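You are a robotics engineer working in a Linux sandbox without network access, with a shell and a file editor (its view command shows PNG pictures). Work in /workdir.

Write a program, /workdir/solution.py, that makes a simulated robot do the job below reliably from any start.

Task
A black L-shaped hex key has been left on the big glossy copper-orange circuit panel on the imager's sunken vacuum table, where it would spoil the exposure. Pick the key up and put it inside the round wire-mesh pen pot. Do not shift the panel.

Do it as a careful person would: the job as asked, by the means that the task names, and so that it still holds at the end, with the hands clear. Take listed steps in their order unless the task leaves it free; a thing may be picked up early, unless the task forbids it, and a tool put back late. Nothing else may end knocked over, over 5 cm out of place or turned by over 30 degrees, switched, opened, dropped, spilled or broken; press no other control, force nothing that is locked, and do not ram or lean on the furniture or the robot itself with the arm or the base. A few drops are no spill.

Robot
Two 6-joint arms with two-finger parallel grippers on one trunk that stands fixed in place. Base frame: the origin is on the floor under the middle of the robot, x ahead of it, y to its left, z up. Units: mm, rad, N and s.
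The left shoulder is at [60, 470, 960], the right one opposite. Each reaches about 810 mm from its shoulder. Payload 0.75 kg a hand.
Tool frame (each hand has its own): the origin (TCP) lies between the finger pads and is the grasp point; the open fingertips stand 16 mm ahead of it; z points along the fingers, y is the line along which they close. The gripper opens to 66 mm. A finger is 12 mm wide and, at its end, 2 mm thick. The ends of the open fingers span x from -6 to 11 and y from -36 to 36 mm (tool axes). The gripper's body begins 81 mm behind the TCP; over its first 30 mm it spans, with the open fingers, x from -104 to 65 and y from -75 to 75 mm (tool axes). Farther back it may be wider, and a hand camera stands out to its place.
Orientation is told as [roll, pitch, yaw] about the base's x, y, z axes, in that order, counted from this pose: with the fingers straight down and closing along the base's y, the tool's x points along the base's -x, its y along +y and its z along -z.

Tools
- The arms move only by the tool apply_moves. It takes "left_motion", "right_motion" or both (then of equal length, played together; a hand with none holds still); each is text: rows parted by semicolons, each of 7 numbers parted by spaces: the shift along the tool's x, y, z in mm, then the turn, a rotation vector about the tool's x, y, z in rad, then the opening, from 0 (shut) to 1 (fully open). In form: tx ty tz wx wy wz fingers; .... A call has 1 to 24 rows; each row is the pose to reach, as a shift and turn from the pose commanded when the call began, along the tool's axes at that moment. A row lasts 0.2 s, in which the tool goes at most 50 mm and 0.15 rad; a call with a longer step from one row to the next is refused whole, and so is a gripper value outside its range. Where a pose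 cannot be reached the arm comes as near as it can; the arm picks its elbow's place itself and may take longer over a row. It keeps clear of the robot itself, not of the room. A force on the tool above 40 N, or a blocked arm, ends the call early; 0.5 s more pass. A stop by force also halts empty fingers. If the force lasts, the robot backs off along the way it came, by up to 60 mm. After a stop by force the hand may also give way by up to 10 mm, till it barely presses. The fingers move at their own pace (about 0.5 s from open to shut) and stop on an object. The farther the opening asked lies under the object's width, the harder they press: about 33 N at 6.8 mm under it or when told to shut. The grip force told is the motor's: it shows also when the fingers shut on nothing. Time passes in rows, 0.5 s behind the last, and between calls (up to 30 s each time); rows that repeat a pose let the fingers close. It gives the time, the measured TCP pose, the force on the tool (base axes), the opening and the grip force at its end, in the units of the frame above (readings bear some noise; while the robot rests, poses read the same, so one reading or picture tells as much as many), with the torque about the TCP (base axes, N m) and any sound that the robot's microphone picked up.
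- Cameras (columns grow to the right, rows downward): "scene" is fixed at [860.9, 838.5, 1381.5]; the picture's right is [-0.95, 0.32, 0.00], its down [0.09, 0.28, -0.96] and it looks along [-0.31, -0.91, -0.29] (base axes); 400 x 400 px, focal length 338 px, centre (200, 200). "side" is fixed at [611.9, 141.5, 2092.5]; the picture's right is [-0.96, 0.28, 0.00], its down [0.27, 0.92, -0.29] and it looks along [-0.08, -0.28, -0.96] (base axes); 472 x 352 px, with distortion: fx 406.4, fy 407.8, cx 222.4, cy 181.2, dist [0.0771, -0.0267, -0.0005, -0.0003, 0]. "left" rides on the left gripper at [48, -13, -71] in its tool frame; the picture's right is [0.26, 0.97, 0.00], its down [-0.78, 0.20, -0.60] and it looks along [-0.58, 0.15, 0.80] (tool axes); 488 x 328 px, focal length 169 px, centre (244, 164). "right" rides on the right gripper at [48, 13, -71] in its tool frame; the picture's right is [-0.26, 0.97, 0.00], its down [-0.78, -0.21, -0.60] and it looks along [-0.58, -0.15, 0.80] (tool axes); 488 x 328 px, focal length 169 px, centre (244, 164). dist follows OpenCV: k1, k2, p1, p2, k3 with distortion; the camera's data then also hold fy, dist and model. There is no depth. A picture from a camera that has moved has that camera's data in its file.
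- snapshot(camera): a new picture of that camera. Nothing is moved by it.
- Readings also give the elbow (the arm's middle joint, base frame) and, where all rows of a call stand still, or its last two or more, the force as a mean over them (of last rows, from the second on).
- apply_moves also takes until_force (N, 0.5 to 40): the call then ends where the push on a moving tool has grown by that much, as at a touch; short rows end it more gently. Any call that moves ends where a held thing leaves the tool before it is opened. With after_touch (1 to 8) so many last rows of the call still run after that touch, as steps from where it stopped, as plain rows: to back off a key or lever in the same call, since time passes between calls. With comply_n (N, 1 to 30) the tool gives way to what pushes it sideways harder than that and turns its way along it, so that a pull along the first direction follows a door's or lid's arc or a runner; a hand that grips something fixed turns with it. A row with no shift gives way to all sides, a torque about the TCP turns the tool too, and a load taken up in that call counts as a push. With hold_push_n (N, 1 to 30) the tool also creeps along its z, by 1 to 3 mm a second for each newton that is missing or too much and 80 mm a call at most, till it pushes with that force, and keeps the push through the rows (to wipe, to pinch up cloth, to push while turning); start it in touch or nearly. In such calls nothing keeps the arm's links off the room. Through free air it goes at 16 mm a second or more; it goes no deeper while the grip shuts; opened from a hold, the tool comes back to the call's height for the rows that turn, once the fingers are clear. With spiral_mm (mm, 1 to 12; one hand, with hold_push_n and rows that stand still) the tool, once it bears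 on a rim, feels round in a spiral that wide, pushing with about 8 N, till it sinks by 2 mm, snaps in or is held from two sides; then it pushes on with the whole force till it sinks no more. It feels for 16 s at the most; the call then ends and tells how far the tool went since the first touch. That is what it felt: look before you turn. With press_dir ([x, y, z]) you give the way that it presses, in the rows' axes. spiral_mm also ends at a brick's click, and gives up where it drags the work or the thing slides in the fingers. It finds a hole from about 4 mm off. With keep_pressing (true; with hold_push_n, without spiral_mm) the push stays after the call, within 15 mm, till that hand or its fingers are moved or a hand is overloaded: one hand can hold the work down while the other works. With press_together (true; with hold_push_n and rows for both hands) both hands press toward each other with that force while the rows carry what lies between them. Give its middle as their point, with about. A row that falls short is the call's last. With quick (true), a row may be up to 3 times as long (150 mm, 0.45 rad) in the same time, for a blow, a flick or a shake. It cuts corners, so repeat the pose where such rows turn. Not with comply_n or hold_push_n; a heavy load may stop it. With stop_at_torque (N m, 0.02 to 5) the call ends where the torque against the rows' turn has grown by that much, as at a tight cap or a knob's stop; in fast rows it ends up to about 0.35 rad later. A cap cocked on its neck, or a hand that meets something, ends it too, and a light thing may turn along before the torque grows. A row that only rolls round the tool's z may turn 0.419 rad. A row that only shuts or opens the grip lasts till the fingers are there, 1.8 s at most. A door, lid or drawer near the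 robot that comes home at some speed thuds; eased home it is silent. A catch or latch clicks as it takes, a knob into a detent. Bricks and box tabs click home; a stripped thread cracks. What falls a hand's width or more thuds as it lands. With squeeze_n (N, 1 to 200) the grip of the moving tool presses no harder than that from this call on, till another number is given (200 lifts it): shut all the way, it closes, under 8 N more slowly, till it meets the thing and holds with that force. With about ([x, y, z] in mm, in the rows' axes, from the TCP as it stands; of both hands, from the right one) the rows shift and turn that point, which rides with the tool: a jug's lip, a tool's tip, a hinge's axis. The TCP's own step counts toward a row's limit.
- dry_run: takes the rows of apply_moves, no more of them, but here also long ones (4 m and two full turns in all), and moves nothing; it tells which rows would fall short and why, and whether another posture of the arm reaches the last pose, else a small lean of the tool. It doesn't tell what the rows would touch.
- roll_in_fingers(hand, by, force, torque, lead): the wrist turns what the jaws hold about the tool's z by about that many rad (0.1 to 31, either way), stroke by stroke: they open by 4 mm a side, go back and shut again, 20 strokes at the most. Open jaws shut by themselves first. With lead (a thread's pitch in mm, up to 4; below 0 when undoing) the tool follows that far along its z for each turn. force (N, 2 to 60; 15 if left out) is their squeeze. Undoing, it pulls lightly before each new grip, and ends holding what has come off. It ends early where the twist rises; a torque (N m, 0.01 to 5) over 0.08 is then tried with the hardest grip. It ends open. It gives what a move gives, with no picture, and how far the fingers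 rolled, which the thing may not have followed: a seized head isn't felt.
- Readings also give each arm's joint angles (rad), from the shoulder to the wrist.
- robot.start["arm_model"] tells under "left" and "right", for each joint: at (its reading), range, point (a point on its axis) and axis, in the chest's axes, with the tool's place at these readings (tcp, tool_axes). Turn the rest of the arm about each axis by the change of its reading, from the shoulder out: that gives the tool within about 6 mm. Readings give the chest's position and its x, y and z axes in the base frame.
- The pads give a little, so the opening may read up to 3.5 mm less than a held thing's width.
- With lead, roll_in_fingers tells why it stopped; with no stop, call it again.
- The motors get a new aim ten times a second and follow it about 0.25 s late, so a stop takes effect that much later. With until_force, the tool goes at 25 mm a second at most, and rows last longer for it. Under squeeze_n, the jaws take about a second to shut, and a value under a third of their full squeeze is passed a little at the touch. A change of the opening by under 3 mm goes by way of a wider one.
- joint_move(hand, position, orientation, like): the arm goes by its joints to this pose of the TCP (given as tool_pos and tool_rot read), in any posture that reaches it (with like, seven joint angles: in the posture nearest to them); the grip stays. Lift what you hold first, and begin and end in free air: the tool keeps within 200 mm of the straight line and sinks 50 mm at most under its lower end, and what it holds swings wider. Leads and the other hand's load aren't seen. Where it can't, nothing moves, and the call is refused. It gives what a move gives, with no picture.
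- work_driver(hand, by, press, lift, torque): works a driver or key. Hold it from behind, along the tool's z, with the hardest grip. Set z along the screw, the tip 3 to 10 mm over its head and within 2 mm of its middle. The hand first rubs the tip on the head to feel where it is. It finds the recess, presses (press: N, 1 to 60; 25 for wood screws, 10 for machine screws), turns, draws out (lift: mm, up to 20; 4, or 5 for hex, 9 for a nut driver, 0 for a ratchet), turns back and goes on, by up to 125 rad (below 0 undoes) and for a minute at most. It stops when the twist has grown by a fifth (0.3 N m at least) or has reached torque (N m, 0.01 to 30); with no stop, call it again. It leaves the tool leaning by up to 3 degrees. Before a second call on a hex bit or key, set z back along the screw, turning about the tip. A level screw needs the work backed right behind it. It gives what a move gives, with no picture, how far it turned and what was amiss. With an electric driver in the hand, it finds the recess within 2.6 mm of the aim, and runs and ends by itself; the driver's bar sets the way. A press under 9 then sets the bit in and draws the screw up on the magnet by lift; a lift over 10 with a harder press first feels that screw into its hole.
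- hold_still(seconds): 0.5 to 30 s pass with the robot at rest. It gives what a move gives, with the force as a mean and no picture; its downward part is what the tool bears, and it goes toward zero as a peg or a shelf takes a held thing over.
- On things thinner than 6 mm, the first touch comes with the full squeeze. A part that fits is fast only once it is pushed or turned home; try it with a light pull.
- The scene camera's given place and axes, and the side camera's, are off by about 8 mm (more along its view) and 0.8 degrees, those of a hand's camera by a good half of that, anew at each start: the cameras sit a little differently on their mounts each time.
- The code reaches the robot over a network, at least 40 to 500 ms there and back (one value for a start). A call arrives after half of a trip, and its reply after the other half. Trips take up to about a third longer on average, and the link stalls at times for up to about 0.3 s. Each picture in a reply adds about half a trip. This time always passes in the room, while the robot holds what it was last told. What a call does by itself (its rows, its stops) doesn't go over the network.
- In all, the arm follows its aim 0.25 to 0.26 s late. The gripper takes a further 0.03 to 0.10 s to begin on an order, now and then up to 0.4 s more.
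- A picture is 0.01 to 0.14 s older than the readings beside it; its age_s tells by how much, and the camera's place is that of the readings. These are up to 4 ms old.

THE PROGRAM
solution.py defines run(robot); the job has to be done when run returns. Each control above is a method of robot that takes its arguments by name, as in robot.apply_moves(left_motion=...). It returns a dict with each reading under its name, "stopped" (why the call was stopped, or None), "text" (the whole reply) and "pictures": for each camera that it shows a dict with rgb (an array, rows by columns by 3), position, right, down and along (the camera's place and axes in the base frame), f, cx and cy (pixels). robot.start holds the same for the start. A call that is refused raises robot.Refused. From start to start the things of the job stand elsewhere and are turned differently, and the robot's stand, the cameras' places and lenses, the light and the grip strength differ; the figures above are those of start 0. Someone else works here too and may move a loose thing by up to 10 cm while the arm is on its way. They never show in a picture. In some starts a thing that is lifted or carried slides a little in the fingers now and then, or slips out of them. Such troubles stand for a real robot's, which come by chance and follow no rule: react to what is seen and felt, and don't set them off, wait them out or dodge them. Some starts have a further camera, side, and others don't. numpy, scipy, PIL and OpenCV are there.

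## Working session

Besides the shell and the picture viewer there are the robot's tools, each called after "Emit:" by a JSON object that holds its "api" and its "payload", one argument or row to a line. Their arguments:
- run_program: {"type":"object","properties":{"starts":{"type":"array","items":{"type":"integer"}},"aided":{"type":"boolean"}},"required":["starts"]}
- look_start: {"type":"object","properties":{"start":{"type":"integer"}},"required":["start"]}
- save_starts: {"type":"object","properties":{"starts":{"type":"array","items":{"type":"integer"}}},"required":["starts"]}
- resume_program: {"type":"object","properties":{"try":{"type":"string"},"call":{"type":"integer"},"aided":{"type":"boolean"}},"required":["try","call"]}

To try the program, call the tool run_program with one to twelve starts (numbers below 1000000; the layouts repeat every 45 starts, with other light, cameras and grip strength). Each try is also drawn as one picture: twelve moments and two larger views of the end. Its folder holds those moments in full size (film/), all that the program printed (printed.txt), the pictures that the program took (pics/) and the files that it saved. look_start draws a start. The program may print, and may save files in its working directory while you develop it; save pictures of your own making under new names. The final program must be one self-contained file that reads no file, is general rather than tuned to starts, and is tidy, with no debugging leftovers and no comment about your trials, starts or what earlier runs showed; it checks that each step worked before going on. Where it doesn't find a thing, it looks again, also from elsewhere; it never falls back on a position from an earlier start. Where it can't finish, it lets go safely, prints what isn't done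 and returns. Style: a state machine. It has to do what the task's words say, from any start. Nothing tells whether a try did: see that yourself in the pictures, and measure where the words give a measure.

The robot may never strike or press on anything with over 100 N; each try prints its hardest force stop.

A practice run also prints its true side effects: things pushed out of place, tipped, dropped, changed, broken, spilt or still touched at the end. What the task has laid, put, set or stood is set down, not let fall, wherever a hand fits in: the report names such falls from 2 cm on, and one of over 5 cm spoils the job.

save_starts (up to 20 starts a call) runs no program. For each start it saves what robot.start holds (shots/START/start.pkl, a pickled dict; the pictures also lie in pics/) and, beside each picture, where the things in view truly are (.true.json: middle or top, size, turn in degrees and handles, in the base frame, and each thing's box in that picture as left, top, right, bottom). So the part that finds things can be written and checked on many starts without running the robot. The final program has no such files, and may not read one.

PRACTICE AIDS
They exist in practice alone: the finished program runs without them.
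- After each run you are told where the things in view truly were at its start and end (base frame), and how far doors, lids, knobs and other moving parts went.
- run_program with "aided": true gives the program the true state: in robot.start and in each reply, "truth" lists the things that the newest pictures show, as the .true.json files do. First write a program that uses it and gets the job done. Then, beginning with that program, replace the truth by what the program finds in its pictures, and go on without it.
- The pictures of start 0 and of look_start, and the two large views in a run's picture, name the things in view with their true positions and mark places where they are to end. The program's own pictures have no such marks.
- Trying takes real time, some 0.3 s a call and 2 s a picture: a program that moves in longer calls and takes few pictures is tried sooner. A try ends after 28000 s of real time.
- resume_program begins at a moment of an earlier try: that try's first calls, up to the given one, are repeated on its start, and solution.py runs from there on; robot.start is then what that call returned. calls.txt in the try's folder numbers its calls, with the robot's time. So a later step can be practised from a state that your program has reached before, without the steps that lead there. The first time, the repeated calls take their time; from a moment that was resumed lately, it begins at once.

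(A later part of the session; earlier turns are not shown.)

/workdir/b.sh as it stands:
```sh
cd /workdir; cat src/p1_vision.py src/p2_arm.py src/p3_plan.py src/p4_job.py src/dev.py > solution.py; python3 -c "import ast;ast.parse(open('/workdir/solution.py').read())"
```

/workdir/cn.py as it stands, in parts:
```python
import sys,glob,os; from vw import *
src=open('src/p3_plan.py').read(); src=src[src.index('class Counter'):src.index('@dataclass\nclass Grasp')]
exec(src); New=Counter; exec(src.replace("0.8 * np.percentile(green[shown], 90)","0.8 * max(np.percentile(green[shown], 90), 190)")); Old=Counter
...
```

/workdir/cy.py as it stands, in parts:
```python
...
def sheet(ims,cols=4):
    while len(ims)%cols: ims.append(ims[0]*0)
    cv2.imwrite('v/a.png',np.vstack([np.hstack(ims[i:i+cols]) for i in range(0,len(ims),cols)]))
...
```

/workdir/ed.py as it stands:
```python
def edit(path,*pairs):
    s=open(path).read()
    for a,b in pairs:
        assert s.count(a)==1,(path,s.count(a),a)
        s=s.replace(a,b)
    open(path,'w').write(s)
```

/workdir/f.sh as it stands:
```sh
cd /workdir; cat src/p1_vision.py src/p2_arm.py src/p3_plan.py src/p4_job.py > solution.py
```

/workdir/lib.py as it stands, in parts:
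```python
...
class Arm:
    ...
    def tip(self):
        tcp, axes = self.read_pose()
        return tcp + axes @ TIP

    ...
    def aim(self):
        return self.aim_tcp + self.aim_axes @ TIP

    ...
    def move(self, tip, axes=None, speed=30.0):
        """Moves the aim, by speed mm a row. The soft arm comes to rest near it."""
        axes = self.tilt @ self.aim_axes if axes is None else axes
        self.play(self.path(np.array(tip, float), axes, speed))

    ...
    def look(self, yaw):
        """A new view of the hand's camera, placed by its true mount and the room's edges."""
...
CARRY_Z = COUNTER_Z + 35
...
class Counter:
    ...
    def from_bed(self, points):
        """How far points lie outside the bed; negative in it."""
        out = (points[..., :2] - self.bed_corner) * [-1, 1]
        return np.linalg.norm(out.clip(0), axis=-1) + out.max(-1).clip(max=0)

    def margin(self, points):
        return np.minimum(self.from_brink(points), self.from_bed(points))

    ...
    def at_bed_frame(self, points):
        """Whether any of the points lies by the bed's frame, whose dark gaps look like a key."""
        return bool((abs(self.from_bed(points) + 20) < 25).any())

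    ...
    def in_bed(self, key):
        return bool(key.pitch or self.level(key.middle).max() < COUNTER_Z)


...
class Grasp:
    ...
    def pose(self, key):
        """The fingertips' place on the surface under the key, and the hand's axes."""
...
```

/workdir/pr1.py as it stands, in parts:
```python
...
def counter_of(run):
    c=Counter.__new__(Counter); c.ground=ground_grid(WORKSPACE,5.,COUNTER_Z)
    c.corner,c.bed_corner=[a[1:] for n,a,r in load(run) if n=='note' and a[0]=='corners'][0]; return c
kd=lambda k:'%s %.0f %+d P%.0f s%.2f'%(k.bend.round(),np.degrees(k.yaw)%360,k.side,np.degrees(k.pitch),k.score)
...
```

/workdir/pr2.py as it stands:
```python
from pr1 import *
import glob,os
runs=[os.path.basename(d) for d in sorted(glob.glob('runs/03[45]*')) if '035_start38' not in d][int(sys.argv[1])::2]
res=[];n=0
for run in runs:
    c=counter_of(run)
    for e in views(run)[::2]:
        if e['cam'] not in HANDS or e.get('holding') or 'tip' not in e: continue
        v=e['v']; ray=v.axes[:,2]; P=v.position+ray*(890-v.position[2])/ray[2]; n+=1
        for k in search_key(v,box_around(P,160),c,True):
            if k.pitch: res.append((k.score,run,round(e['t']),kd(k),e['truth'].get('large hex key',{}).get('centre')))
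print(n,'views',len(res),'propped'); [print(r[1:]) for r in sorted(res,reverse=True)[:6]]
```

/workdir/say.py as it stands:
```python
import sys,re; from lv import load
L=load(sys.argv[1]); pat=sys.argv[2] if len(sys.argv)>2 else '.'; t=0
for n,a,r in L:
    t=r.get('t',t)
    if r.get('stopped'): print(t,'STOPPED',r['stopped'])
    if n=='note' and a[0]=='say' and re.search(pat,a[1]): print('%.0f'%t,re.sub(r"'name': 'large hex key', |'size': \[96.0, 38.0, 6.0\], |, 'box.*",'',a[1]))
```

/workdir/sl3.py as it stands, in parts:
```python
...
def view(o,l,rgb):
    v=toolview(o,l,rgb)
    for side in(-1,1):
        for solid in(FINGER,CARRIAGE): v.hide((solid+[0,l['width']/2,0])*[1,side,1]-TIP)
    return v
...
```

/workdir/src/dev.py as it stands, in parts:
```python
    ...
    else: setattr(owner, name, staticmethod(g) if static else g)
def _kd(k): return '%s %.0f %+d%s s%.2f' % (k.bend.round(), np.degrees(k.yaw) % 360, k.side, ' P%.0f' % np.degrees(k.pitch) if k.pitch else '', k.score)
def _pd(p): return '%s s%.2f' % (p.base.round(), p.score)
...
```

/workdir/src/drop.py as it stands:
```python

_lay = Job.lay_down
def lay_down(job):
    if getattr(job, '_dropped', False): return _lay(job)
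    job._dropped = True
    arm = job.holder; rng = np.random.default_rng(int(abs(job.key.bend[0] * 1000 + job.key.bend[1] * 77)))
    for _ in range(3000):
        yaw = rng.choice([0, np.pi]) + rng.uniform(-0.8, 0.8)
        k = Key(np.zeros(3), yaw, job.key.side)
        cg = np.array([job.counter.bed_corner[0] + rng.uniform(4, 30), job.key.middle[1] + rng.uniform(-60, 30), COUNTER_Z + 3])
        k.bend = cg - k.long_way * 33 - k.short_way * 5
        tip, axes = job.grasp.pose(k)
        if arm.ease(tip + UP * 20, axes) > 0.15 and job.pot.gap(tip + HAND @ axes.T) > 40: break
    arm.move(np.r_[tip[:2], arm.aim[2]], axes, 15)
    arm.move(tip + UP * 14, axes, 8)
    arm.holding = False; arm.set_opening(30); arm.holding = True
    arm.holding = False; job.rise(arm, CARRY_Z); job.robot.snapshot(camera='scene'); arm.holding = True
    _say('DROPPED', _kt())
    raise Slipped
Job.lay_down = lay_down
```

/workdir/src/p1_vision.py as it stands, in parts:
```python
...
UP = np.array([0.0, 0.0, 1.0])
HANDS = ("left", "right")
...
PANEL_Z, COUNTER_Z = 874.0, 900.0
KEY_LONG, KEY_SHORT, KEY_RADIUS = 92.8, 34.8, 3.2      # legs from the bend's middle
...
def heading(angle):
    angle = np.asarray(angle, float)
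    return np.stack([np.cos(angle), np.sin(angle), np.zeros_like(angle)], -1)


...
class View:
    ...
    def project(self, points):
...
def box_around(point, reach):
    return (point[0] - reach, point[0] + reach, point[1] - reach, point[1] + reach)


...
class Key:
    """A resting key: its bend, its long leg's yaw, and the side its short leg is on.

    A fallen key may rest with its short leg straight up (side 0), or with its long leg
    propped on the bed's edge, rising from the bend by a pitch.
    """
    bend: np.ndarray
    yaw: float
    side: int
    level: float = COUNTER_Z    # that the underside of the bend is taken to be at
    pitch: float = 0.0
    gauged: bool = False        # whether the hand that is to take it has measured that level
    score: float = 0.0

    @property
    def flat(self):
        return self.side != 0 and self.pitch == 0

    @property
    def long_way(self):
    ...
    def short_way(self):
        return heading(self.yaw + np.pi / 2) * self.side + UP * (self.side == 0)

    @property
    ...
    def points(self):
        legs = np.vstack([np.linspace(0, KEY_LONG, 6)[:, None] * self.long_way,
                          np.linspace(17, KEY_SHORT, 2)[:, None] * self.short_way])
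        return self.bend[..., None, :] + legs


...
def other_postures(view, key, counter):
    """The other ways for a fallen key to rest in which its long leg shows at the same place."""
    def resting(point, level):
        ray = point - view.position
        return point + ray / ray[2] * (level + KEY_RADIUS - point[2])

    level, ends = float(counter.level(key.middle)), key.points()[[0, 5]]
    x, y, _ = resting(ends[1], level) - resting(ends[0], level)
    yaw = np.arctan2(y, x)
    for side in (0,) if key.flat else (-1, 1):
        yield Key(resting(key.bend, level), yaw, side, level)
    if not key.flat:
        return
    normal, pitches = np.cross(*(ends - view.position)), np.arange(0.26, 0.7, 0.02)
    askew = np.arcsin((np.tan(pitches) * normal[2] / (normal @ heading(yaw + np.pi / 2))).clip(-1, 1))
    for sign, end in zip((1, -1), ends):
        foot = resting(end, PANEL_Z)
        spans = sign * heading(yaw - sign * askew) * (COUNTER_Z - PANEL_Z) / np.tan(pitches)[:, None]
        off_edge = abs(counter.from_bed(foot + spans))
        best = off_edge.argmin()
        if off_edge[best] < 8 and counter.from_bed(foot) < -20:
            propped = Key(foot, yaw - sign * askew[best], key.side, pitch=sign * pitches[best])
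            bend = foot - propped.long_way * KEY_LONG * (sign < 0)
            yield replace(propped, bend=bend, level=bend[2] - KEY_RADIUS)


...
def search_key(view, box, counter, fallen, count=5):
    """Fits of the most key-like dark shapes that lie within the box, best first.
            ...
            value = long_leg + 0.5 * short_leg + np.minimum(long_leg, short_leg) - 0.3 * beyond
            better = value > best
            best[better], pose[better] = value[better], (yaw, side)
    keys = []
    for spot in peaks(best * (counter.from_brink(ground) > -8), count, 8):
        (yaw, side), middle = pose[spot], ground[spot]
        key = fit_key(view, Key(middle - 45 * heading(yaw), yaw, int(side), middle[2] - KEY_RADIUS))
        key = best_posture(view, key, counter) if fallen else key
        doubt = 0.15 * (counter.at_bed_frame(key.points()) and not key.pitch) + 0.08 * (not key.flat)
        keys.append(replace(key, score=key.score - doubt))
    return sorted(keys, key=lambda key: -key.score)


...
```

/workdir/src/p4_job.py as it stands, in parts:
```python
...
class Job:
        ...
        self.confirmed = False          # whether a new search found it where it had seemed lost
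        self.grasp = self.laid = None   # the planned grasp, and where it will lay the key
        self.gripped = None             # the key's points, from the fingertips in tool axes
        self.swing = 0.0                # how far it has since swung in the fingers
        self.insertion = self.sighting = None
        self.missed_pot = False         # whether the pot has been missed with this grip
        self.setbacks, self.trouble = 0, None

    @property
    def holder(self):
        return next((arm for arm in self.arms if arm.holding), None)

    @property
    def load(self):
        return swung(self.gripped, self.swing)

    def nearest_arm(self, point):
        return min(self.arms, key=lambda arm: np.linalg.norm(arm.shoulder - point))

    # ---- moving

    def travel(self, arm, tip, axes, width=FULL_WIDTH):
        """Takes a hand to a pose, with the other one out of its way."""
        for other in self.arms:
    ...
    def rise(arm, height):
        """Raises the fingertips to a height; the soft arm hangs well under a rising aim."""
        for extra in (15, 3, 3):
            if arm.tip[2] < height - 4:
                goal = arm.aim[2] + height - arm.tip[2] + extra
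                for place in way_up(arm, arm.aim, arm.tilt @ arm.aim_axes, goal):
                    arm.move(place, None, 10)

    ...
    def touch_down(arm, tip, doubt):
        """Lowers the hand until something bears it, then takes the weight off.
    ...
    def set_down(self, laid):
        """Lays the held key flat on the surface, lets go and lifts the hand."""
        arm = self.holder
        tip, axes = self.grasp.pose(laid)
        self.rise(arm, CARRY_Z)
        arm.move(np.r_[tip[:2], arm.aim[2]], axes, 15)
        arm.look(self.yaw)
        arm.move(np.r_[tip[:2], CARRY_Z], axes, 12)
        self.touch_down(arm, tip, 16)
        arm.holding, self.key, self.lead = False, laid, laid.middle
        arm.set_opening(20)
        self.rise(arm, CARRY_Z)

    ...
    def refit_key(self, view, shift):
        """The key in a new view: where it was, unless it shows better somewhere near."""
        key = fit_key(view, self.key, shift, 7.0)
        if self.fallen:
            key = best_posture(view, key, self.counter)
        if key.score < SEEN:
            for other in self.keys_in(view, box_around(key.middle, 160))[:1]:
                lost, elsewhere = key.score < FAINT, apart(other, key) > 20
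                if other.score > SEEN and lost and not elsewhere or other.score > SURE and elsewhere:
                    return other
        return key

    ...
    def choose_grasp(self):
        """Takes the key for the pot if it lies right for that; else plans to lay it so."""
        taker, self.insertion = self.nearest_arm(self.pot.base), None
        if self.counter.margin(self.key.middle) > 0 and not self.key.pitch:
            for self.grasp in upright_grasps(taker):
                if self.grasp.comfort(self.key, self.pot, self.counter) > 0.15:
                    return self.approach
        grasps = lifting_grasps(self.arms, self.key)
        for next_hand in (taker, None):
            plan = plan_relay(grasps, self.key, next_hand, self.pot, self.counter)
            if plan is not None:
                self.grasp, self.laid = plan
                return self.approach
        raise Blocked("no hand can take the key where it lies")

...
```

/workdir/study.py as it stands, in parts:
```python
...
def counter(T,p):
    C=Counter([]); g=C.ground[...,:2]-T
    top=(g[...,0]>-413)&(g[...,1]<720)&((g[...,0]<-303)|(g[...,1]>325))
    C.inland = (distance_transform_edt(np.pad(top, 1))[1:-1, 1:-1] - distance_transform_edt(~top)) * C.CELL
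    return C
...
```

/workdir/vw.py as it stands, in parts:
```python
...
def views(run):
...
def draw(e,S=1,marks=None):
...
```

Emit:
{"api": "run_program", "payload": {
  "starts": [83,77,46,52,59,67],
  "aided": true
}}

```text
start 83: the program ran to its end; ended at 293 s after 197 calls; force stops 0; side effects: none; picture: runs/036_start83/film.png
truly, at the start (base frame, mm): large hex key middle [497.0, -178.0, 878.0], turned -90.0 degrees; pen pot middle [384.0, 222.0, 949.0], turned 83.0 degrees; circuit panel middle [641.0, -308.0, 874.0], turned -90.0 degrees; cordless mouse middle [348.0, -770.0, 920.0], turned -96.0 degrees; hard mouse mat middle [356.0, -797.0, 901.0], turned -89.0 degrees; vacuum switch middle [250.0, -720.0, 801.0], turned to 0.0 degrees (shut 0.0, open 90.0)
truly, at the end (base frame, mm): large hex key middle [400.0, 226.0, 951.0], turned -154.0 degrees; pen pot middle [384.0, 222.0, 949.0], turned 83.0 degrees; circuit panel middle [641.0, -308.0, 874.0], turned -90.0 degrees; cordless mouse middle [348.0, -770.0, 920.0], turned -96.0 degrees; hard mouse mat middle [356.0, -797.0, 901.0], turned -89.0 degrees
truly, parts that move: vacuum switch turns from 0 (shut) to 90 (open) degrees: 0 at the start, 0 to 0 on the way, 0 at the end; vacuum table slides from 0 (shut) to 760 (open) mm: 0 at the start, 0 to 0 on the way, 0 at the end
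The hex key stands in the pen pot.

start 77: the program ran to its end; ended at 252 s after 180 calls; force stops 0; side effects: none; picture: runs/036_start77/film.png
truly, at the start (base frame, mm): large hex key middle [596.0, -130.0, 878.0], turned -90.0 degrees; pen pot middle [426.0, 150.0, 949.0], turned 115.0 degrees; circuit panel middle [740.0, -260.0, 874.0], turned -90.0 degrees
truly, at the end (base frame, mm): large hex key middle [409.0, 145.0, 951.0], turned 30.0 degrees; pen pot middle [426.0, 150.0, 949.0], turned 115.0 degrees; circuit panel middle [740.0, -260.0, 874.0], turned -90.0 degrees; cordless mouse middle [448.0, -770.0, 920.0], turned -96.0 degrees; hard mouse mat middle [455.0, -797.0, 901.0], turned -89.0 degrees; vacuum switch middle [350.0, -720.0, 801.0], turned to 0.0 degrees (shut 0.0, open 90.0)
truly, parts that move: vacuum switch turns from 0 (shut) to 90 (open) degrees: 0 at the start, 0 to 0 on the way, 0 at the end; vacuum table slides from 0 (shut) to 760 (open) mm: 0 at the start, 0 to 0 on the way, 0 at the end
The hex key stands in the pen pot.

start 46: the program ran to its end; ended at 362 s after 195 calls; force stops 0; side effects: none; picture: runs/036_start46/film.png
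truly, at the start (base frame, mm): large hex key middle [582.0, -130.0, 877.0], turned -90.0 degrees; pen pot middle [440.0, 212.0, 949.0], turned -36.0 degrees; circuit panel middle [726.0, -260.0, 873.0], turned -90.0 degrees
truly, at the end (base frame, mm): large hex key middle [362.0, -148.0, 891.0], turned 21.0 degrees; pen pot middle [440.0, 212.0, 949.0], turned -36.0 degrees; circuit panel middle [726.0, -260.0, 873.0], turned -90.0 degrees; cordless mouse middle [348.0, -770.0, 920.0], turned -96.0 degrees; hard mouse mat middle [356.0, -797.0, 901.0], turned -89.0 degrees; vacuum switch middle [250.0, -720.0, 801.0], turned to 0.0 degrees (shut 0.0, open 90.0)
truly, parts that move: vacuum table slides from 0 (shut) to 760 (open) mm: 0 at the start, 0 to 0 on the way, 0 at the end; vacuum switch turns from 0 (shut) to 90 (open) degrees: 0 at the start, 0 to 0 on the way, 0 at the end
Not done: the hex key is not in the pen pot; the hex key was not found.

start 52: the program ran to its end; ended at 317 s after 242 calls; force stops 0; side effects: none; picture: runs/036_start52/film.png
truly, at the start (base frame, mm): large hex key middle [647.0, -118.0, 878.0], turned -90.0 degrees; pen pot middle [631.0, 131.0, 950.0], turned 138.0 degrees; circuit panel middle [791.0, -248.0, 874.0], turned -90.0 degrees
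truly, at the end (base frame, mm): large hex key middle [618.0, 109.0, 954.0], turned -90.0 degrees; pen pot middle [629.0, 127.0, 950.0], turned 136.0 degrees; circuit panel middle [790.0, -248.0, 874.0], turned -90.0 degrees; cordless mouse middle [498.0, -720.0, 920.0], turned -96.0 degrees; vacuum switch middle [400.0, -670.0, 801.0], turned to 0.0 degrees (shut 0.0, open 90.0); hard mouse mat middle [505.0, -747.0, 901.0], turned -89.0 degrees; panel cleaner switch middle [-31.0, 680.0, 1008.0], turned to 0.0 degrees (shut 0.0, open 60.0)
truly, parts that move: vacuum switch turns from 0 (shut) to 90 (open) degrees: 0 at the start, 0 to 0 on the way, 0 at the end; vacuum table slides from 0 (shut) to 760 (open) mm: 0 at the start, 0 to 0 on the way, -0 at the end; panel cleaner switch turns from 0 (shut) to 60 (open) degrees: 0 at the start, 0 to 0 on the way, 0 at the end
The hex key stands in the pen pot.

start 59: the program ran to its end; ended at 247 s after 179 calls; force stops 0; side effects: none; picture: runs/036_start59/film.png
truly, at the start (base frame, mm): large hex key middle [597.0, -196.0, 878.0], turned -90.0 degrees; pen pot middle [447.0, 128.0, 949.0], turned 45.0 degrees; circuit panel middle [741.0, -326.0, 874.0], turned -90.0 degrees
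truly, at the end (base frame, mm): large hex key middle [435.0, 116.0, 951.0], turned 54.0 degrees; pen pot middle [447.0, 128.0, 949.0], turned 45.0 degrees; circuit panel middle [741.0, -326.0, 874.0], turned -90.0 degrees; cordless mouse middle [448.0, -770.0, 920.0], turned -96.0 degrees
truly, parts that move: vacuum table slides from 0 (shut) to 760 (open) mm: 0 at the start, 0 to 0 on the way, 0 at the end
The hex key stands in the pen pot.

start 67: the program ran to its end; ended at 319 s after 215 calls; force stops 0; side effects: none; picture: runs/036_start67/film.png
truly, at the start (base frame, mm): large hex key middle [547.0, -153.0, 878.0], turned -90.0 degrees; pen pot middle [348.0, 147.0, 949.0], turned 25.0 degrees; circuit panel middle [691.0, -283.0, 874.0], turned -90.0 degrees
truly, at the end (base frame, mm): large hex key middle [328.0, 143.0, 950.0], turned 48.0 degrees; pen pot middle [348.0, 147.0, 949.0], turned 24.0 degrees; circuit panel middle [691.0, -283.0, 874.0], turned -90.0 degrees; cordless mouse middle [398.0, -720.0, 920.0], turned -96.0 degrees; hard mouse mat middle [405.0, -747.0, 901.0], turned -89.0 degrees; vacuum switch middle [300.0, -670.0, 801.0], turned to 0.0 degrees (shut 0.0, open 90.0)
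truly, parts that move: vacuum switch turns from 0 (shut) to 90 (open) degrees: 0 at the start, 0 to 0 on the way, 0 at the end; vacuum table slides from 0 (shut) to 760 (open) mm: 0 at the start, 0 to 0 on the way, 0 at the end
The hex key stands in the pen pot.
```

```bash
cd /workdir && cp final_v1.py solution.py && export OMP_NUM_THREADS=1 && for d in runs/036*; do r=$(basename $d); echo == $r; timeout 100 python3 say.py $r 'DROPPED|EXC|CRASH|grasp |near' | sed -n '/DROPPED/,$p' | grep -v "search_pot" | sed 's/|.*//' | cut -c1-110 | head -8; done
```

```text
== 036_start46
127 DROPPED TRUE [362.0, -148.0, 891.0] yaw 21.0 tilt 56
127 EXC lay_down Slipped()
141 search_key 1.3s near [382. -22. 877.] 5 +1 s0.24
148 search_key 1.3s near [ 406. -143.  892.] 204 -1 s0.28
162 search_key 1.4s near [ 416. -131.  885.] 202 +0 s0.22
172 search_key 1.3s near [384.  13. 888.] 267 +1 s0.19
184 search_key 1.1s near [384. -20. 877.] 3 -1 s0.16
191 search_key 1.3s near [ 337. -172.  877.] 24 +0 s0.47
== 036_start52
96 DROPPED TRUE [557.0, -57.0, 878.0] yaw -62.0 tilt 0
96 EXC lay_down Slipped()
101 search_key 1.2s near [ 568. -102.  868.] 116 -1 s0.49
107 search_key 1.3s near [ 560. -105.  878.] 116 -1 s0.45
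107 grasp right S22 1 31 0 False comfort 1.0
119 search_key 1.3s near [ 564. -105.  875.] 117 -1 s0.46
161 EXC pinch Slipped()
168 search_key 1.3s near [558. -11. 875.] 279 -1 s0.38
== 036_start59
102 DROPPED TRUE [480.0, -241.0, 878.0] yaw 64.0 tilt 0
102 EXC lay_down Slipped()
111 search_key 1.3s near [ 518. -209.  875.] 246 -1 s0.60
111 grasp right L32 -1 19 0 False comfort 0.13
122 search_key 1.4s near [ 472. -282.  876.] 92 -1 s0.19
137 search_key 1.2s near [ 543. -191.  874.] 46 -1 s0.22
182 grasp left L77 -1 45 0 True comfort 0.8
== 036_start67
110 DROPPED TRUE [423.0, -153.0, 899.0] yaw 3.0 tilt 27
110 EXC lay_down Slipped()
117 search_key 1.2s near [ 461. -169.  880.] 184 -1 P32 s0.71
117 grasp right L17 -1 43 0 False comfort 0.29
129 grasp right L55 -1 19 0 False comfort 0.95
136 grasp right L17 -1 40 0 False comfort 0.35
147 grasp right S22 1 37 0.2 False comfort 0.73
158 search_key 1.2s near [ 435. -173.  895.] 158 +1 s0.41
== 036_start77
99 DROPPED TRUE [512.0, -157.0, 878.0] yaw -71.0 tilt 0
99 EXC lay_down Slipped()
105 search_key 1.3s near [ 509. -210.  879.] 109 -1 s0.56
111 search_key 1.3s near [ 511. -204.  876.] 108 -1 s0.49
111 grasp right S22 1 19 0 False comfort 1.0
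179 grasp left L77 -1 45 0 True comfort 0.82
== 036_start83
97 DROPPED TRUE [390.0, -183.0, 892.0] yaw -174.0 tilt 24
97 EXC lay_down Slipped()
103 search_key 1.3s near [ 350. -172.  900.] 4 -1 P-16 s0.67
103 grasp right L55 1 25 0 False comfort 1.0
170 grasp left L77 -1 45 0 True comfort 1.0
199 EXC pinch Slipped()
216 search_key 1.2s near [ 300. -162.  901.] 69 -1 s0.94
216 grasp left L77 -1 45 0 True comfort 1.0
```

```bash
cd /workdir && export OMP_NUM_THREADS=1 && cat > lk.py <<'E'
from vw import *
ims=[];lab=[]
for spec in sys.argv[1:]:
    run,ts=spec.split(':'); V=[e for e in views(run) if e['cam'] in HANDS]
    for t in map(float,ts.split(',')):
        e=min(V,key=lambda e:abs(e['t']-t))
        k=e['truth']['large hex key']; c=e['v'].project(np.array(k['centre'],float)).round().astype(int).clip(0,[487,327])
        im=np.pad(draw(e,2),((140,140),(140,140),(0,0)))
        ims.append(im[2*c[1]+20:2*c[1]+260,2*c[0]:2*c[0]+280]); lab.append('%s %.0f'%(run[9:],e['t']))
    print(k)
sheet(ims,4,labels=lab)
E
python3 lk.py 036_start46:141,148,162,191 036_start67:117,129,136,147; python3 say.py 036_start67 'refit|grasp |near|touched|EXC' | sed -n '/^110/,$p' | sed 's/|.*//' | grep -v search_pot | cut -c1-120 | head -22;  python3 say.py 036_start46 'near' | sed -n '/^1[4-9]/,$p' | sed 's/|.*//' | cut -c1-70 | sed -n '6,10p'; python3 say.py 036_start59 'refit|grasp |touched|EXC' | sed -n '/^111/,$p' | cut -c1-120 | head -7
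```

```text
{'name': 'large hex key', 'centre': [362.0, -148.0, 891.0], 'size': [96.0, 38.0, 6.0], 'yaw': 21.0, 'tilt': 56, 'foot_top_z': [873.0, 909.0]}
{'name': 'large hex key', 'centre': [423.0, -153.0, 899.0], 'size': [96.0, 38.0, 6.0], 'yaw': 3.0, 'tilt': 27, 'foot_top_z': [875.0, 924.0]}
110 EXC lay_down Slipped()
117 search_key 1.2s near [ 461. -169.  880.] 184 -1 P32 s0.71
117 grasp right L17 -1 43 0 False comfort 0.29
125 refit [ 461. -169.  878.] 183 -1 P32 s0.76 TRUE [423.0, -153.0, 899.0] yaw 3.0 tilt 27
127 refit [ 464. -170.  874.] 182 -1 P32 s0.73 TRUE [423.0, -153.0, 899.0] yaw 3.0 tilt 27
129 refit [ 462. -171.  878.] 186 -1 s0.66 TRUE [423.0, -153.0, 899.0] yaw 3.0 tilt 27
129 grasp right L55 -1 19 0 False comfort 0.95
136 refit [ 462. -167.  877.] 184 -1 P30 s0.66 TRUE [423.0, -153.0, 899.0] yaw 3.0 tilt 27
136 grasp right L17 -1 40 0 False comfort 0.35
144 refit [ 463. -169.  875.] 183 -1 P30 s0.76 TRUE [423.0, -153.0, 899.0] yaw 3.0 tilt 27
147 refit [ 465. -170.  874.] 186 -1 s0.66 TRUE [423.0, -153.0, 899.0] yaw 3.0 tilt 27
147 grasp right S22 1 37 0.2 False comfort 0.73
158 search_key 1.2s near [ 435. -173.  895.] 158 +1 s0.41
158 refit [ 467. -155.  869.] 186 -1 s0.12 TRUE [423.0, -153.0, 899.0] yaw 3.0 tilt 27
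168 search_key 1.3s near [ 462. -167.  877.] 188 -1 P34 s0.35
174 search_key 1.1s near [ 463. -167.  876.] 183 -1 P30 s0.70
174 grasp right L17 -1 40 0 False comfort 0.44
181 refit [ 463. -170.  875.] 183 -1 P30 s0.77 TRUE [423.0, -153.0, 899.0] yaw 3.0 tilt 27
184 refit [ 464. -170.  875.] 182 -1 P30 s0.60 TRUE [423.0, -153.0, 899.0] yaw 3.0 tilt 27
186 refit [ 464. -170.  875.] 182 -1 P30 s0.60 TRUE [423.0, -153.0, 899.0] yaw 3.0 tilt 27
198 touched [-0.4 -1.3  2.8] F [-8.0, -6.8, -2.6]
198 search_key 1.3s near [ 433. -178.  871.] 271 -1 s0.28
191 search_key 1.3s near [ 337. -172.  877.] 24 +0 s0.47
198 search_key 1.3s near [ 384. -153.  874.] 263 +0 s0.27
209 search_key 1.1s near [249.  44. 901.] 267 +1 s0.36
221 search_key 1.1s near [387. -20. 878.] 3 +0 s0.22
227 search_key 1.1s near [ 323. -178.  903.] 109 -1 s0.25
111 grasp right L32 -1 19 0 False comfort 0.13
119 refit [ 515. -204.  869.] 247 -1 s0.56 TRUE [480.0, -241.0, 878.0] yaw 64.0 tilt 0
122 refit [ 516. -209.  871.] 241 -1 s0.28 TRUE [480.0, -241.0, 878.0] yaw 64.0 tilt 0
126 refit [ 517. -208.  871.] 241 -1 s0.49 TRUE [480.0, -241.0, 878.0] yaw 64.0 tilt 0
137 touched [ 0.1 -0.1  4.2] F [-3.3, -2.2, 0.3]
137 refit [ 522. -206.  866.] 239 -1 s0.38 TRUE [480.0, -241.0, 878.0] yaw 64.0 tilt 0
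166 touched [-0.6 -1.2  4.5] F [-7.1, -7.8, -1.4]
```

View /workdir/v/a.png

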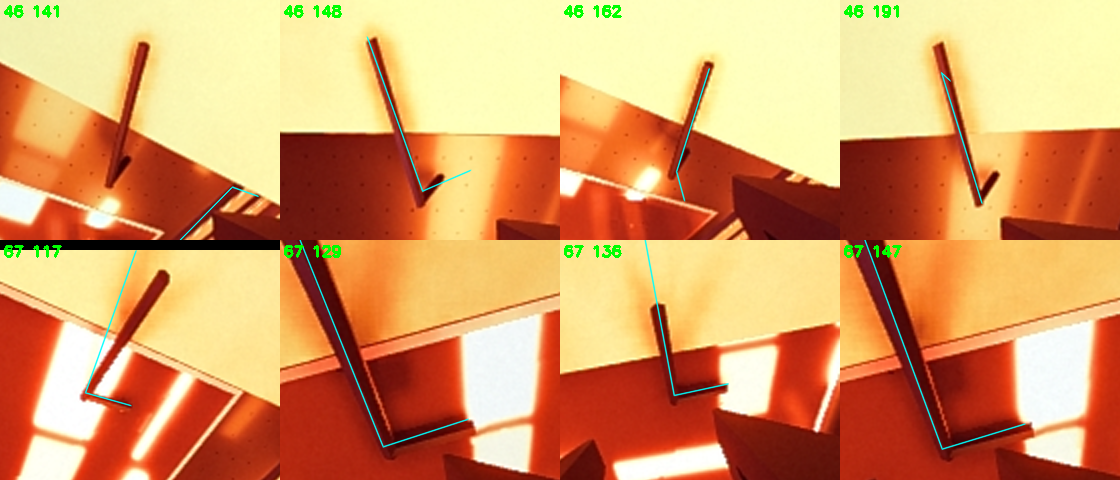

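```bash
cd /workdir && export OMP_NUM_THREADS=1 && python3 - <<'E'
from ed import edit
edit('src/p1_vision.py',
('''    A fallen key may rest with its short leg straight up (side 0), or with its long leg
    propped on the bed's edge, rising from the bend by a pitch.
''','''    A fallen key may also rest with its short leg straight up (side 0), or across the bed's
    edge: with its long leg propped on that, or with its short leg drooping into the bed.
'''),
('''    pitch: float = 0.0
''','''    pitch: float = 0.0          # by which the long leg rises from the bend
    droop: float = 0.0          # by which the short leg sinks from the bend
'''),
('''    @property
    def flat(self):
        return self.side != 0 and self.pitch == 0
''','''    @property
    def astride(self):
        return bool(self.pitch or self.droop)

    @property
    def flat(self):
        return self.side != 0 and not self.astride
'''),
('''        return heading(self.yaw + np.pi / 2) * self.side + UP * (self.side == 0)
''','''        rise = -np.sin(self.droop) if self.side else 1.0
        return heading(self.yaw + np.pi / 2) * self.side * np.cos(self.droop) + UP * rise
'''),
('''    """The other ways for a fallen key to rest in which its long leg shows at the same place."""
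    def resting(point, level):
        ray = point - view.position
        return point + ray / ray[2] * (level + KEY_RADIUS - point[2])

    level, ends = float(counter.level(key.middle)), key.points()[[0, 5]]
    x, y, _ = resting(ends[1], level) - resting(ends[0], level)
    yaw = np.arctan2(y, x)
    for side in (0,) if key.flat else (-1, 1):
        yield Key(resting(key.bend, level), yaw, side, level)
    if not key.flat:
        return
    normal, pitches = np.cross(*(ends - view.position)), np.arange(0.26, 0.7, 0.02)
    askew = np.arcsin((np.tan(pitches) * normal[2] / (normal @ heading(yaw + np.pi / 2))).clip(-1, 1))
    for sign, end in zip((1, -1), ends):
        foot = resting(end, PANEL_Z)
        spans = sign * heading(yaw - sign * askew) * (COUNTER_Z - PANEL_Z) / np.tan(pitches)[:, None]
        off_edge = abs(counter.from_bed(foot + spans))
        best = off_edge.argmin()
        if off_edge[best] < 8 and counter.from_bed(foot) < -20:
            propped = Key(foot, yaw - sign * askew[best], key.side, pitch=sign * pitches[best])
''','''    """The other ways for a level key to rest in which its long leg shows at the same place."""
    def resting(point, level):
        ray = point - view.position
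        return point + ray / ray[2] * (level + KEY_RADIUS - point[2])

    level, ends = float(counter.level(key.middle)), key.points()[[0, 5]]
    for side in (0,) if key.side else (-1, 1):
        yield Key(resting(key.bend, level), key.yaw, side, level)
    bend, end = (resting(point, COUNTER_Z) for point in ends)
    if counter.from_bed(bend) < 0 < counter.from_bed(end):
        yield from (Key(bend, key.yaw, side, droop=0.92) for side in (-1, 1))
    normal, pitches = np.cross(*(ends - view.position)), np.arange(0.26, 0.7, 0.02)
    askew = np.arcsin((np.tan(pitches) * normal[2] / (normal @ np.cross(UP, key.long_way))).clip(-1, 1))
    for sign, end in zip((1, -1), ends):
        foot, yaws = resting(end, PANEL_Z), key.yaw - sign * askew
        spans = sign * heading(yaws) * (COUNTER_Z - PANEL_Z) / np.tan(pitches)[:, None]
        off_edge = abs(counter.from_bed(foot + spans))
        best = off_edge.argmin()
        if key.side and off_edge[best] < 8 and counter.from_bed(foot) < -20:
            propped = Key(foot, yaws[best], key.side, pitch=sign * pitches[best])
'''),
('''(counter.at_bed_frame(key.points()) and not key.pitch)''','''(counter.at_bed_frame(key.points()) and not key.astride)'''))
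edit('src/p3_plan.py',
('''        return bool(key.pitch or self.level(key.middle).max() < COUNTER_Z)
''','''        """Whether fingers that take the key will stand in the bed."""
        return key.pitch != 0 if key.astride else self.level(key.middle).max() < COUNTER_Z
'''))
edit('src/p4_job.py',
('''        if self.counter.margin(self.key.middle) > 0 and not self.key.pitch:
''','''        if self.counter.margin(self.key.middle) > 0 and not self.key.astride:
'''),
('''        if self.fallen:
            key = best_posture''','''        if self.fallen and not key.astride:
            key = best_posture'''),
('''        tip, axes = self.grasp.pose(laid)
        self.rise(arm, CARRY_Z)
        arm.move(np.r_[tip[:2], arm.aim[2]], axes, 15)
        arm.look(self.yaw)
        arm.move(np.r_[tip[:2], CARRY_Z], axes, 12)
        self.touch_down(arm, tip, 16)
''','''        tip, axes = self.grasp.pose(laid)
        hanging = KEY_SHORT * np.sin(self.key.droop - laid.droop)
        self.rise(arm, CARRY_Z + hanging)
        arm.move(np.r_[tip[:2], arm.aim[2]], axes, 15)
        arm.look(self.yaw)
        arm.move(np.r_[tip[:2], CARRY_Z + hanging], axes, 12)
        self.touch_down(arm, tip + UP * hanging, 16 + hanging)
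'''))
edit('src/dev.py',("if k.pitch else ''","if k.pitch else ' D' * bool(k.droop)"))
E
cat src/p1_vision.py src/p2_arm.py src/p3_plan.py src/p4_job.py > lib.py; awk 'length>108 {print FILENAME": "FNR": "length}' src/p*.py
cat > pr3.py <<'E'
from pr1 import *
for run,P,t0,t1 in(('036_start46',[362,-148],135,200),('035_start38',[376,-179],115,130),('036_start83',[390,-183],100,104),('036_start67',[423,-153],115,118)):
  c=counter_of(run)
  for e in views(run):
    if e['cam'] in HANDS and t0<e['t']<t1:
        ks=search_key(e['v'],box_around(P,160),c,True); print(run,round(e['t']),' | '.join(kd(k)+' D'*bool(k.droop) for k in ks[:2]))
E
sed -i "s/if k.pitch: res.append((k.score,run,round(e\['t'\]),kd(k)/if k.astride: res.append((k.score,run,round(e['t']),kd(k)/" pr2.py
timeout 200 python3 pr3.py; (timeout 350 python3 pr2.py 0 > o0.txt 2>&1 & timeout 350 python3 pr2.py 1 > o1.txt 2>&1; wait); cat o0.txt o1.txt | cut -c1-200
```

```text
036_start46 141 [ 408. -145.  901.] 200 -1 P0 s0.63 D | [382. -22. 877.] 5 +1 P0 s0.23
036_start46 148 [ 409. -145.  901.] 201 -1 P0 s0.72 D | [375.  21. 863.] 4 -1 P0 s0.24
036_start46 162 [ 408. -144.  901.] 200 -1 P0 s0.62 D | [ 334. -161.  879.] 23 -1 P0 s0.18
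036_start46 172 [ 409. -152.  902.] 202 -1 P0 s0.37 D | [391.   5. 877.] 360 -1 P0 s0.11
036_start46 184 [383. -20. 877.] 3 -1 P0 s0.15 | [387.  10. 874.] 267 +1 P0 s0.08
036_start46 191 [ 408. -146.  902.] 200 -1 P0 s0.79 D | [375. -17. 877.] 0 +1 P0 s0.41
036_start46 198 [ 408. -146.  903.] 200 -1 P0 s0.66 D | [ 367. -163.  902.] 88 +1 P0 s0.38 D
035_start38 119 [ 399. -190.  906.] 247 -1 P0 s0.40 D | [ 390. -186.  878.] 117 -1 P0 s0.11
035_start38 127 [ 419. -177.  876.] 167 +1 P25 s0.52 | [ 388. -157.  875.] 266 -1 P0 s0.30
036_start83 103 [ 351. -172.  900.] 4 -1 P-16 s0.68 | [ 382. -161.  873.] 90 -1 P0 s0.20
036_start67 117 [ 461. -169.  880.] 184 -1 P32 s0.71 | [ 430. -157.  876.] 90 +1 P0 s0.35
94 views 3 propped
('034_start41', 156, '[461.  16. 907.] 272 +1 P0 s0.37', [420.0, -197.0, 903.0])
('035_start318842', 9, '[ 515. -124.  904.] 272 +1 P0 s0.35', [647.0, -147.0, 878.0])
('035_start318842', 9, '[ 515. -124.  905.] 272 +1 P0 s0.34', [647.0, -147.0, 878.0])
99 views 0 propped
```

```bash
cd /workdir && sed -i 's/rng.uniform(4, 30)/rng.uniform(1, 16)/; s/rng.uniform(-0.8, 0.8)/rng.uniform(-0.7, 0.7)/' src/drop.py && cat src/p1_vision.py src/p2_arm.py src/p3_plan.py src/p4_job.py src/dev.py src/drop.py > solution.py; python3 -c "import solution"
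```

```text
(no output)
```

Emit:
{"api": "run_program", "payload": {
  "starts": [46,67,91,128,80,99,123,86],
  "aided": true
}}

```text
start 46: the program ran to its end; ended at 301 s after 197 calls; force stops 0; side effects: none; picture: runs/037_start46/film.png
truly, at the start (base frame, mm): large hex key middle [582.0, -130.0, 877.0], turned -90.0 degrees; pen pot middle [440.0, 212.0, 949.0], turned -36.0 degrees; circuit panel middle [726.0, -260.0, 873.0], turned -90.0 degrees
truly, at the end (base frame, mm): large hex key middle [447.0, 197.0, 951.0], turned 98.0 degrees; pen pot middle [440.0, 212.0, 949.0], turned -36.0 degrees; circuit panel middle [726.0, -260.0, 873.0], turned -90.0 degrees; cordless mouse middle [348.0, -770.0, 920.0], turned -96.0 degrees; hard mouse mat middle [356.0, -797.0, 901.0], turned -89.0 degrees
truly, parts that move: vacuum table slides from 0 (shut) to 760 (open) mm: 0 at the start, 0 to 0 on the way, 0 at the end
The hex key stands in the pen pot.

start 67: the program ran to its end; ended at 410 s after 281 calls; force stops 0; side effects: none; picture: runs/037_start67/film.png
truly, at the start (base frame, mm): large hex key middle [547.0, -153.0, 878.0], turned -90.0 degrees; pen pot middle [348.0, 147.0, 949.0], turned 25.0 degrees; circuit panel middle [691.0, -283.0, 874.0], turned -90.0 degrees
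truly, at the end (base frame, mm): large hex key middle [332.0, 139.0, 951.0], turned 40.0 degrees; pen pot middle [348.0, 147.0, 949.0], turned 25.0 degrees; circuit panel middle [691.0, -283.0, 874.0], turned -90.0 degrees; cordless mouse middle [398.0, -720.0, 920.0], turned -96.0 degrees; hard mouse mat middle [405.0, -747.0, 901.0], turned -89.0 degrees; vacuum switch middle [300.0, -670.0, 801.0], turned to 0.0 degrees (shut 0.0, open 90.0)
truly, parts that move: vacuum switch turns from 0 (shut) to 90 (open) degrees: 0 at the start, 0 to 0 on the way, 0 at the end; vacuum table slides from 0 (shut) to 760 (open) mm: 0 at the start, 0 to 0 on the way, 0 at the end
The hex key stands in the pen pot.

start 91: the program ran to its end; ended at 307 s after 184 calls; force stops 0; side effects: none; picture: runs/037_start91/film.png
truly, at the start (base frame, mm): large hex key middle [582.0, -130.0, 877.0], turned -90.0 degrees; pen pot middle [440.0, 212.0, 949.0], turned -36.0 degrees; circuit panel middle [726.0, -260.0, 873.0], turned -90.0 degrees; cordless mouse middle [348.0, -770.0, 920.0], turned -96.0 degrees; hard mouse mat middle [356.0, -797.0, 901.0], turned -89.0 degrees; vacuum switch middle [250.0, -720.0, 801.0], turned to 0.0 degrees (shut 0.0, open 90.0)
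truly, at the end (base frame, mm): large hex key middle [377.0, -167.0, 876.0], turned 79.0 degrees; pen pot middle [440.0, 212.0, 949.0], turned -36.0 degrees; circuit panel middle [726.0, -260.0, 873.0], turned -90.0 degrees; cordless mouse middle [348.0, -770.0, 920.0], turned -96.0 degrees; hard mouse mat middle [356.0, -797.0, 901.0], turned -89.0 degrees
truly, parts that move: vacuum switch turns from 0 (shut) to 90 (open) degrees: 0 at the start, 0 to 0 on the way, 0 at the end; vacuum table slides from 0 (shut) to 760 (open) mm: 0 at the start, 0 to 0 on the way, 0 at the end
Not done: the hex key is not in the pen pot; the hex key was not found.

start 128: the program ran to its end; ended at 299 s after 193 calls; force stops 0; side effects: none; picture: runs/037_start128/film.png
truly, at the start (base frame, mm): large hex key middle [497.0, -178.0, 878.0], turned -90.0 degrees; pen pot middle [384.0, 222.0, 949.0], turned 83.0 degrees; circuit panel middle [641.0, -308.0, 874.0], turned -90.0 degrees
truly, at the end (base frame, mm): large hex key middle [395.0, 220.0, 949.0], turned -174.0 degrees; pen pot middle [384.0, 222.0, 949.0], turned 83.0 degrees; circuit panel middle [641.0, -308.0, 874.0], turned -90.0 degrees; cordless mouse middle [348.0, -770.0, 920.0], turned -96.0 degrees; hard mouse mat middle [356.0, -797.0, 901.0], turned -89.0 degrees
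truly, parts that move: vacuum table slides from 0 (shut) to 760 (open) mm: 0 at the start, 0 to 0 on the way, 0 at the end
The hex key stands in the pen pot.

start 80: the program ran to its end; ended at 494 s after 305 calls; force stops 0; side effects: none; picture: runs/037_start80/film.png
truly, at the start (base frame, mm): large hex key middle [502.0, -130.0, 878.0], turned -90.0 degrees; pen pot middle [413.0, 180.0, 949.0], turned 167.0 degrees; circuit panel middle [646.0, -260.0, 874.0], turned -90.0 degrees; cordless mouse middle [348.0, -770.0, 920.0], turned -96.0 degrees; hard mouse mat middle [356.0, -797.0, 901.0], turned -89.0 degrees; vacuum switch middle [250.0, -720.0, 801.0], turned to 0.0 degrees (shut 0.0, open 90.0)
truly, at the end (base frame, mm): large hex key middle [435.0, 180.0, 951.0], turned -161.0 degrees; pen pot middle [413.0, 180.0, 949.0], turned 167.0 degrees; circuit panel middle [646.0, -260.0, 874.0], turned -90.0 degrees; cordless mouse middle [348.0, -770.0, 920.0], turned -96.0 degrees; hard mouse mat middle [356.0, -797.0, 901.0], turned -89.0 degrees; vacuum switch middle [250.0, -720.0, 801.0], turned to 0.0 degrees (shut 0.0, open 90.0)
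truly, parts that move: vacuum switch turns from 0 (shut) to 90 (open) degrees: 0 at the start, 0 to 0 on the way, 0 at the end; vacuum table slides from 0 (shut) to 760 (open) mm: 0 at the start, 0 to 0 on the way, 0 at the end
The hex key stands in the pen pot.

start 99: the program ran to its end; ended at 399 s after 310 calls; force stops 0; side effects: none; picture: runs/037_start99/film.png
truly, at the start (base frame, mm): large hex key middle [597.0, -179.0, 878.0], turned -90.0 degrees; pen pot middle [520.0, 214.0, 949.0], turned 30.0 degrees; circuit panel middle [741.0, -309.0, 874.0], turned -90.0 degrees
truly, at the end (base frame, mm): large hex key middle [540.0, 211.0, 951.0], turned -170.0 degrees; pen pot middle [520.0, 214.0, 949.0], turned 30.0 degrees; circuit panel middle [741.0, -310.0, 874.0], turned -90.0 degrees; cordless mouse middle [448.0, -770.0, 920.0], turned -96.0 degrees; hard mouse mat middle [456.0, -797.0, 901.0], turned -89.0 degrees
truly, parts that move: vacuum switch turns from 0 (shut) to 90 (open) degrees: 0 at the start, 0 to 0 on the way, 0 at the end; vacuum table slides from 0 (shut) to 760 (open) mm: 0 at the start, 0 to 0 on the way, 0 at the end
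The hex key stands in the pen pot.

start 123: the program ran to its end; ended at 233 s after 171 calls; force stops 0; side effects: none; picture: runs/037_start123/film.png
truly, at the start (base frame, mm): large hex key middle [547.0, -145.0, 878.0], turned -90.0 degrees; pen pot middle [437.0, 137.0, 949.0], turned -134.0 degrees; circuit panel middle [691.0, -275.0, 874.0], turned -90.0 degrees; cordless mouse middle [398.0, -720.0, 920.0], turned -96.0 degrees; hard mouse mat middle [406.0, -747.0, 901.0], turned -89.0 degrees; vacuum switch middle [300.0, -670.0, 801.0], turned to 0.0 degrees (shut 0.0, open 90.0)
truly, at the end (base frame, mm): large hex key middle [455.0, 129.0, 951.0], turned 171.0 degrees; pen pot middle [437.0, 137.0, 949.0], turned -134.0 degrees; circuit panel middle [691.0, -275.0, 874.0], turned -90.0 degrees; cordless mouse middle [398.0, -720.0, 920.0], turned -96.0 degrees; hard mouse mat middle [406.0, -747.0, 901.0], turned -89.0 degrees; vacuum switch middle [300.0, -670.0, 801.0], turned to 0.0 degrees (shut 0.0, open 90.0)
truly, parts that move: vacuum switch turns from 0 (shut) to 90 (open) degrees: 0 at the start, 0 to 0 on the way, 0 at the end; vacuum table slides from 0 (shut) to 760 (open) mm: 0 at the start, 0 to 0 on the way, 0 at the end
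The hex key stands in the pen pot.

start 86: the program ran to its end; ended at 258 s after 211 calls; force stops 0; side effects: none; picture: runs/037_start86/film.png
truly, at the start (base frame, mm): large hex key middle [604.0, -130.0, 878.0], turned -90.0 degrees; pen pot middle [440.0, 264.0, 949.0], turned -95.0 degrees; circuit panel middle [747.0, -260.0, 874.0], turned -90.0 degrees; cordless mouse middle [448.0, -770.0, 920.0], turned -96.0 degrees; vacuum switch middle [350.0, -720.0, 801.0], turned to 0.0 degrees (shut 0.0, open 90.0); hard mouse mat middle [456.0, -797.0, 901.0], turned -89.0 degrees
truly, at the end (base frame, mm): large hex key middle [450.0, 263.0, 949.0], turned -165.0 degrees; pen pot middle [440.0, 264.0, 949.0], turned -95.0 degrees; circuit panel middle [747.0, -261.0, 874.0], turned -90.0 degrees; cordless mouse middle [448.0, -770.0, 920.0], turned -96.0 degrees; hard mouse mat middle [456.0, -797.0, 901.0], turned -89.0 degrees
truly, parts that move: vacuum switch turns from 0 (shut) to 90 (open) degrees: 0 at the start, 0 to 0 on the way, 0 at the end; vacuum table slides from 0 (shut) to 760 (open) mm: 0 at the start, 0 to 0 on the way, 0 at the end
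The hex key stands in the pen pot.
```

```bash
cd /workdir && cp final_v1.py solution.py && export OMP_NUM_THREADS=1 && for d in runs/037*; do r=$(basename $d); echo == $r; timeout 100 python3 say.py $r 'DROPPED|EXC|CRASH|grasp |near' | sed -n '/DROPPED/,$p' | grep -v "search_pot" | sed 's/|.*//; s/search_key ...s near//' | cut -c1-90 | grep -v "lay_down Slipped" | head -6; done
```

```text
== 037_start123
88 DROPPED TRUE [440.0, -161.0, 892.0] yaw -173.0 tilt 24
99  [ 421. -135.  872.] 355 -1 s0.22
105  [ 402. -154.  899.] 5 -1 P-16 s0.66
105 grasp right L55 1 25 0 False comfort 1.0
165 grasp left L77 -1 45 0 True comfort 0.93
171  [ 354. -217.  910.] 89 -1 s0.88
== 037_start128
95 DROPPED TRUE [370.0, -143.0, 891.0] yaw -36.0 tilt 90
104  [ 407. -168.  902.] 149 -1 D s0.68
104 grasp right L55 -1 19 0 False comfort 0.71
113  [ 357. -140.  879.] 325 +0 s0.41
118  [ 359. -140.  883.] 323 +0 s0.41
120  [473. -14. 865.] 3 -1 s0.37
== 037_start46
105 DROPPED TRUE [361.0, -96.0, 894.0] yaw 9.0 tilt 137
112  [407. -86. 897.] 184 +1 D s0.68
112 grasp right L55 -1 37 0 False comfort 1.0
162  [375. -96. 899.] 279 +1 s0.30
220 grasp left L77 -1 45 0 True comfort 1.0
== 037_start67
135 DROPPED TRUE [419.0, -84.0, 893.0] yaw -32.0 tilt 44
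142  [418.  35. 902.] 268 +1 s0.24
148  [422.  43. 867.] 358 +1 s0.35
164  [317. 184. 901.] 285 +1 s0.20
170  [375. 104. 900.] 160 +1 s0.36
175  [397. 157. 903.] 211 +1 s0.22
== 037_start80
249 DROPPED TRUE [379.0, -157.0, 895.0] yaw 22.0 tilt 22
262  [ 424. -156.  876.] 203 -1 P23 s0.59
268  [ 375. -164.  879.] 93 -1 s0.30
276  [ 426. -157.  874.] 203 -1 P22 s0.68
276 grasp right L32 -1 31 0 False comfort 0.32
352 grasp left L77 -1 45 0 True comfort 1.0
== 037_start86
128 DROPPED TRUE [508.0, -109.0, 878.0] yaw -80.0 tilt 0
134  [ 497. -157.  877.] 99 -1 s0.49
139  [ 500. -156.  877.] 100 -1 s0.41
139 grasp right S22 1 19 0 False comfort 1.0
195 grasp left L77 -1 45 0 True comfort 1.0
== 037_start91
99 DROPPED TRUE [377.0, -167.0, 876.0] yaw 79.0 tilt 0
107  [ 408. -132.  869.] 254 -1 s0.30
113  [373.  19. 865.] 1 -1 s0.36
125  [ 367. -310.  903.] 266 +1 s0.16
132  [ 409. -134.  868.] 249 -1 s0.32
142  [378.  29. 875.] 268 -1 s0.27
== 037_start99
184 DROPPED TRUE [486.0, -277.0, 891.0] yaw 135.0 tilt 16
190  [ 473. -232.  897.] 310 -1 P-15 s0.59
196  [ 480. -220.  880.] 302 -1 s0.55
196 grasp right L80 1 19 0 False comfort 1.0
207  [ 464. -236.  899.] 315 -1 P-15 s0.53
207 grasp right L80 1 25 0 False comfort 1.0
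```

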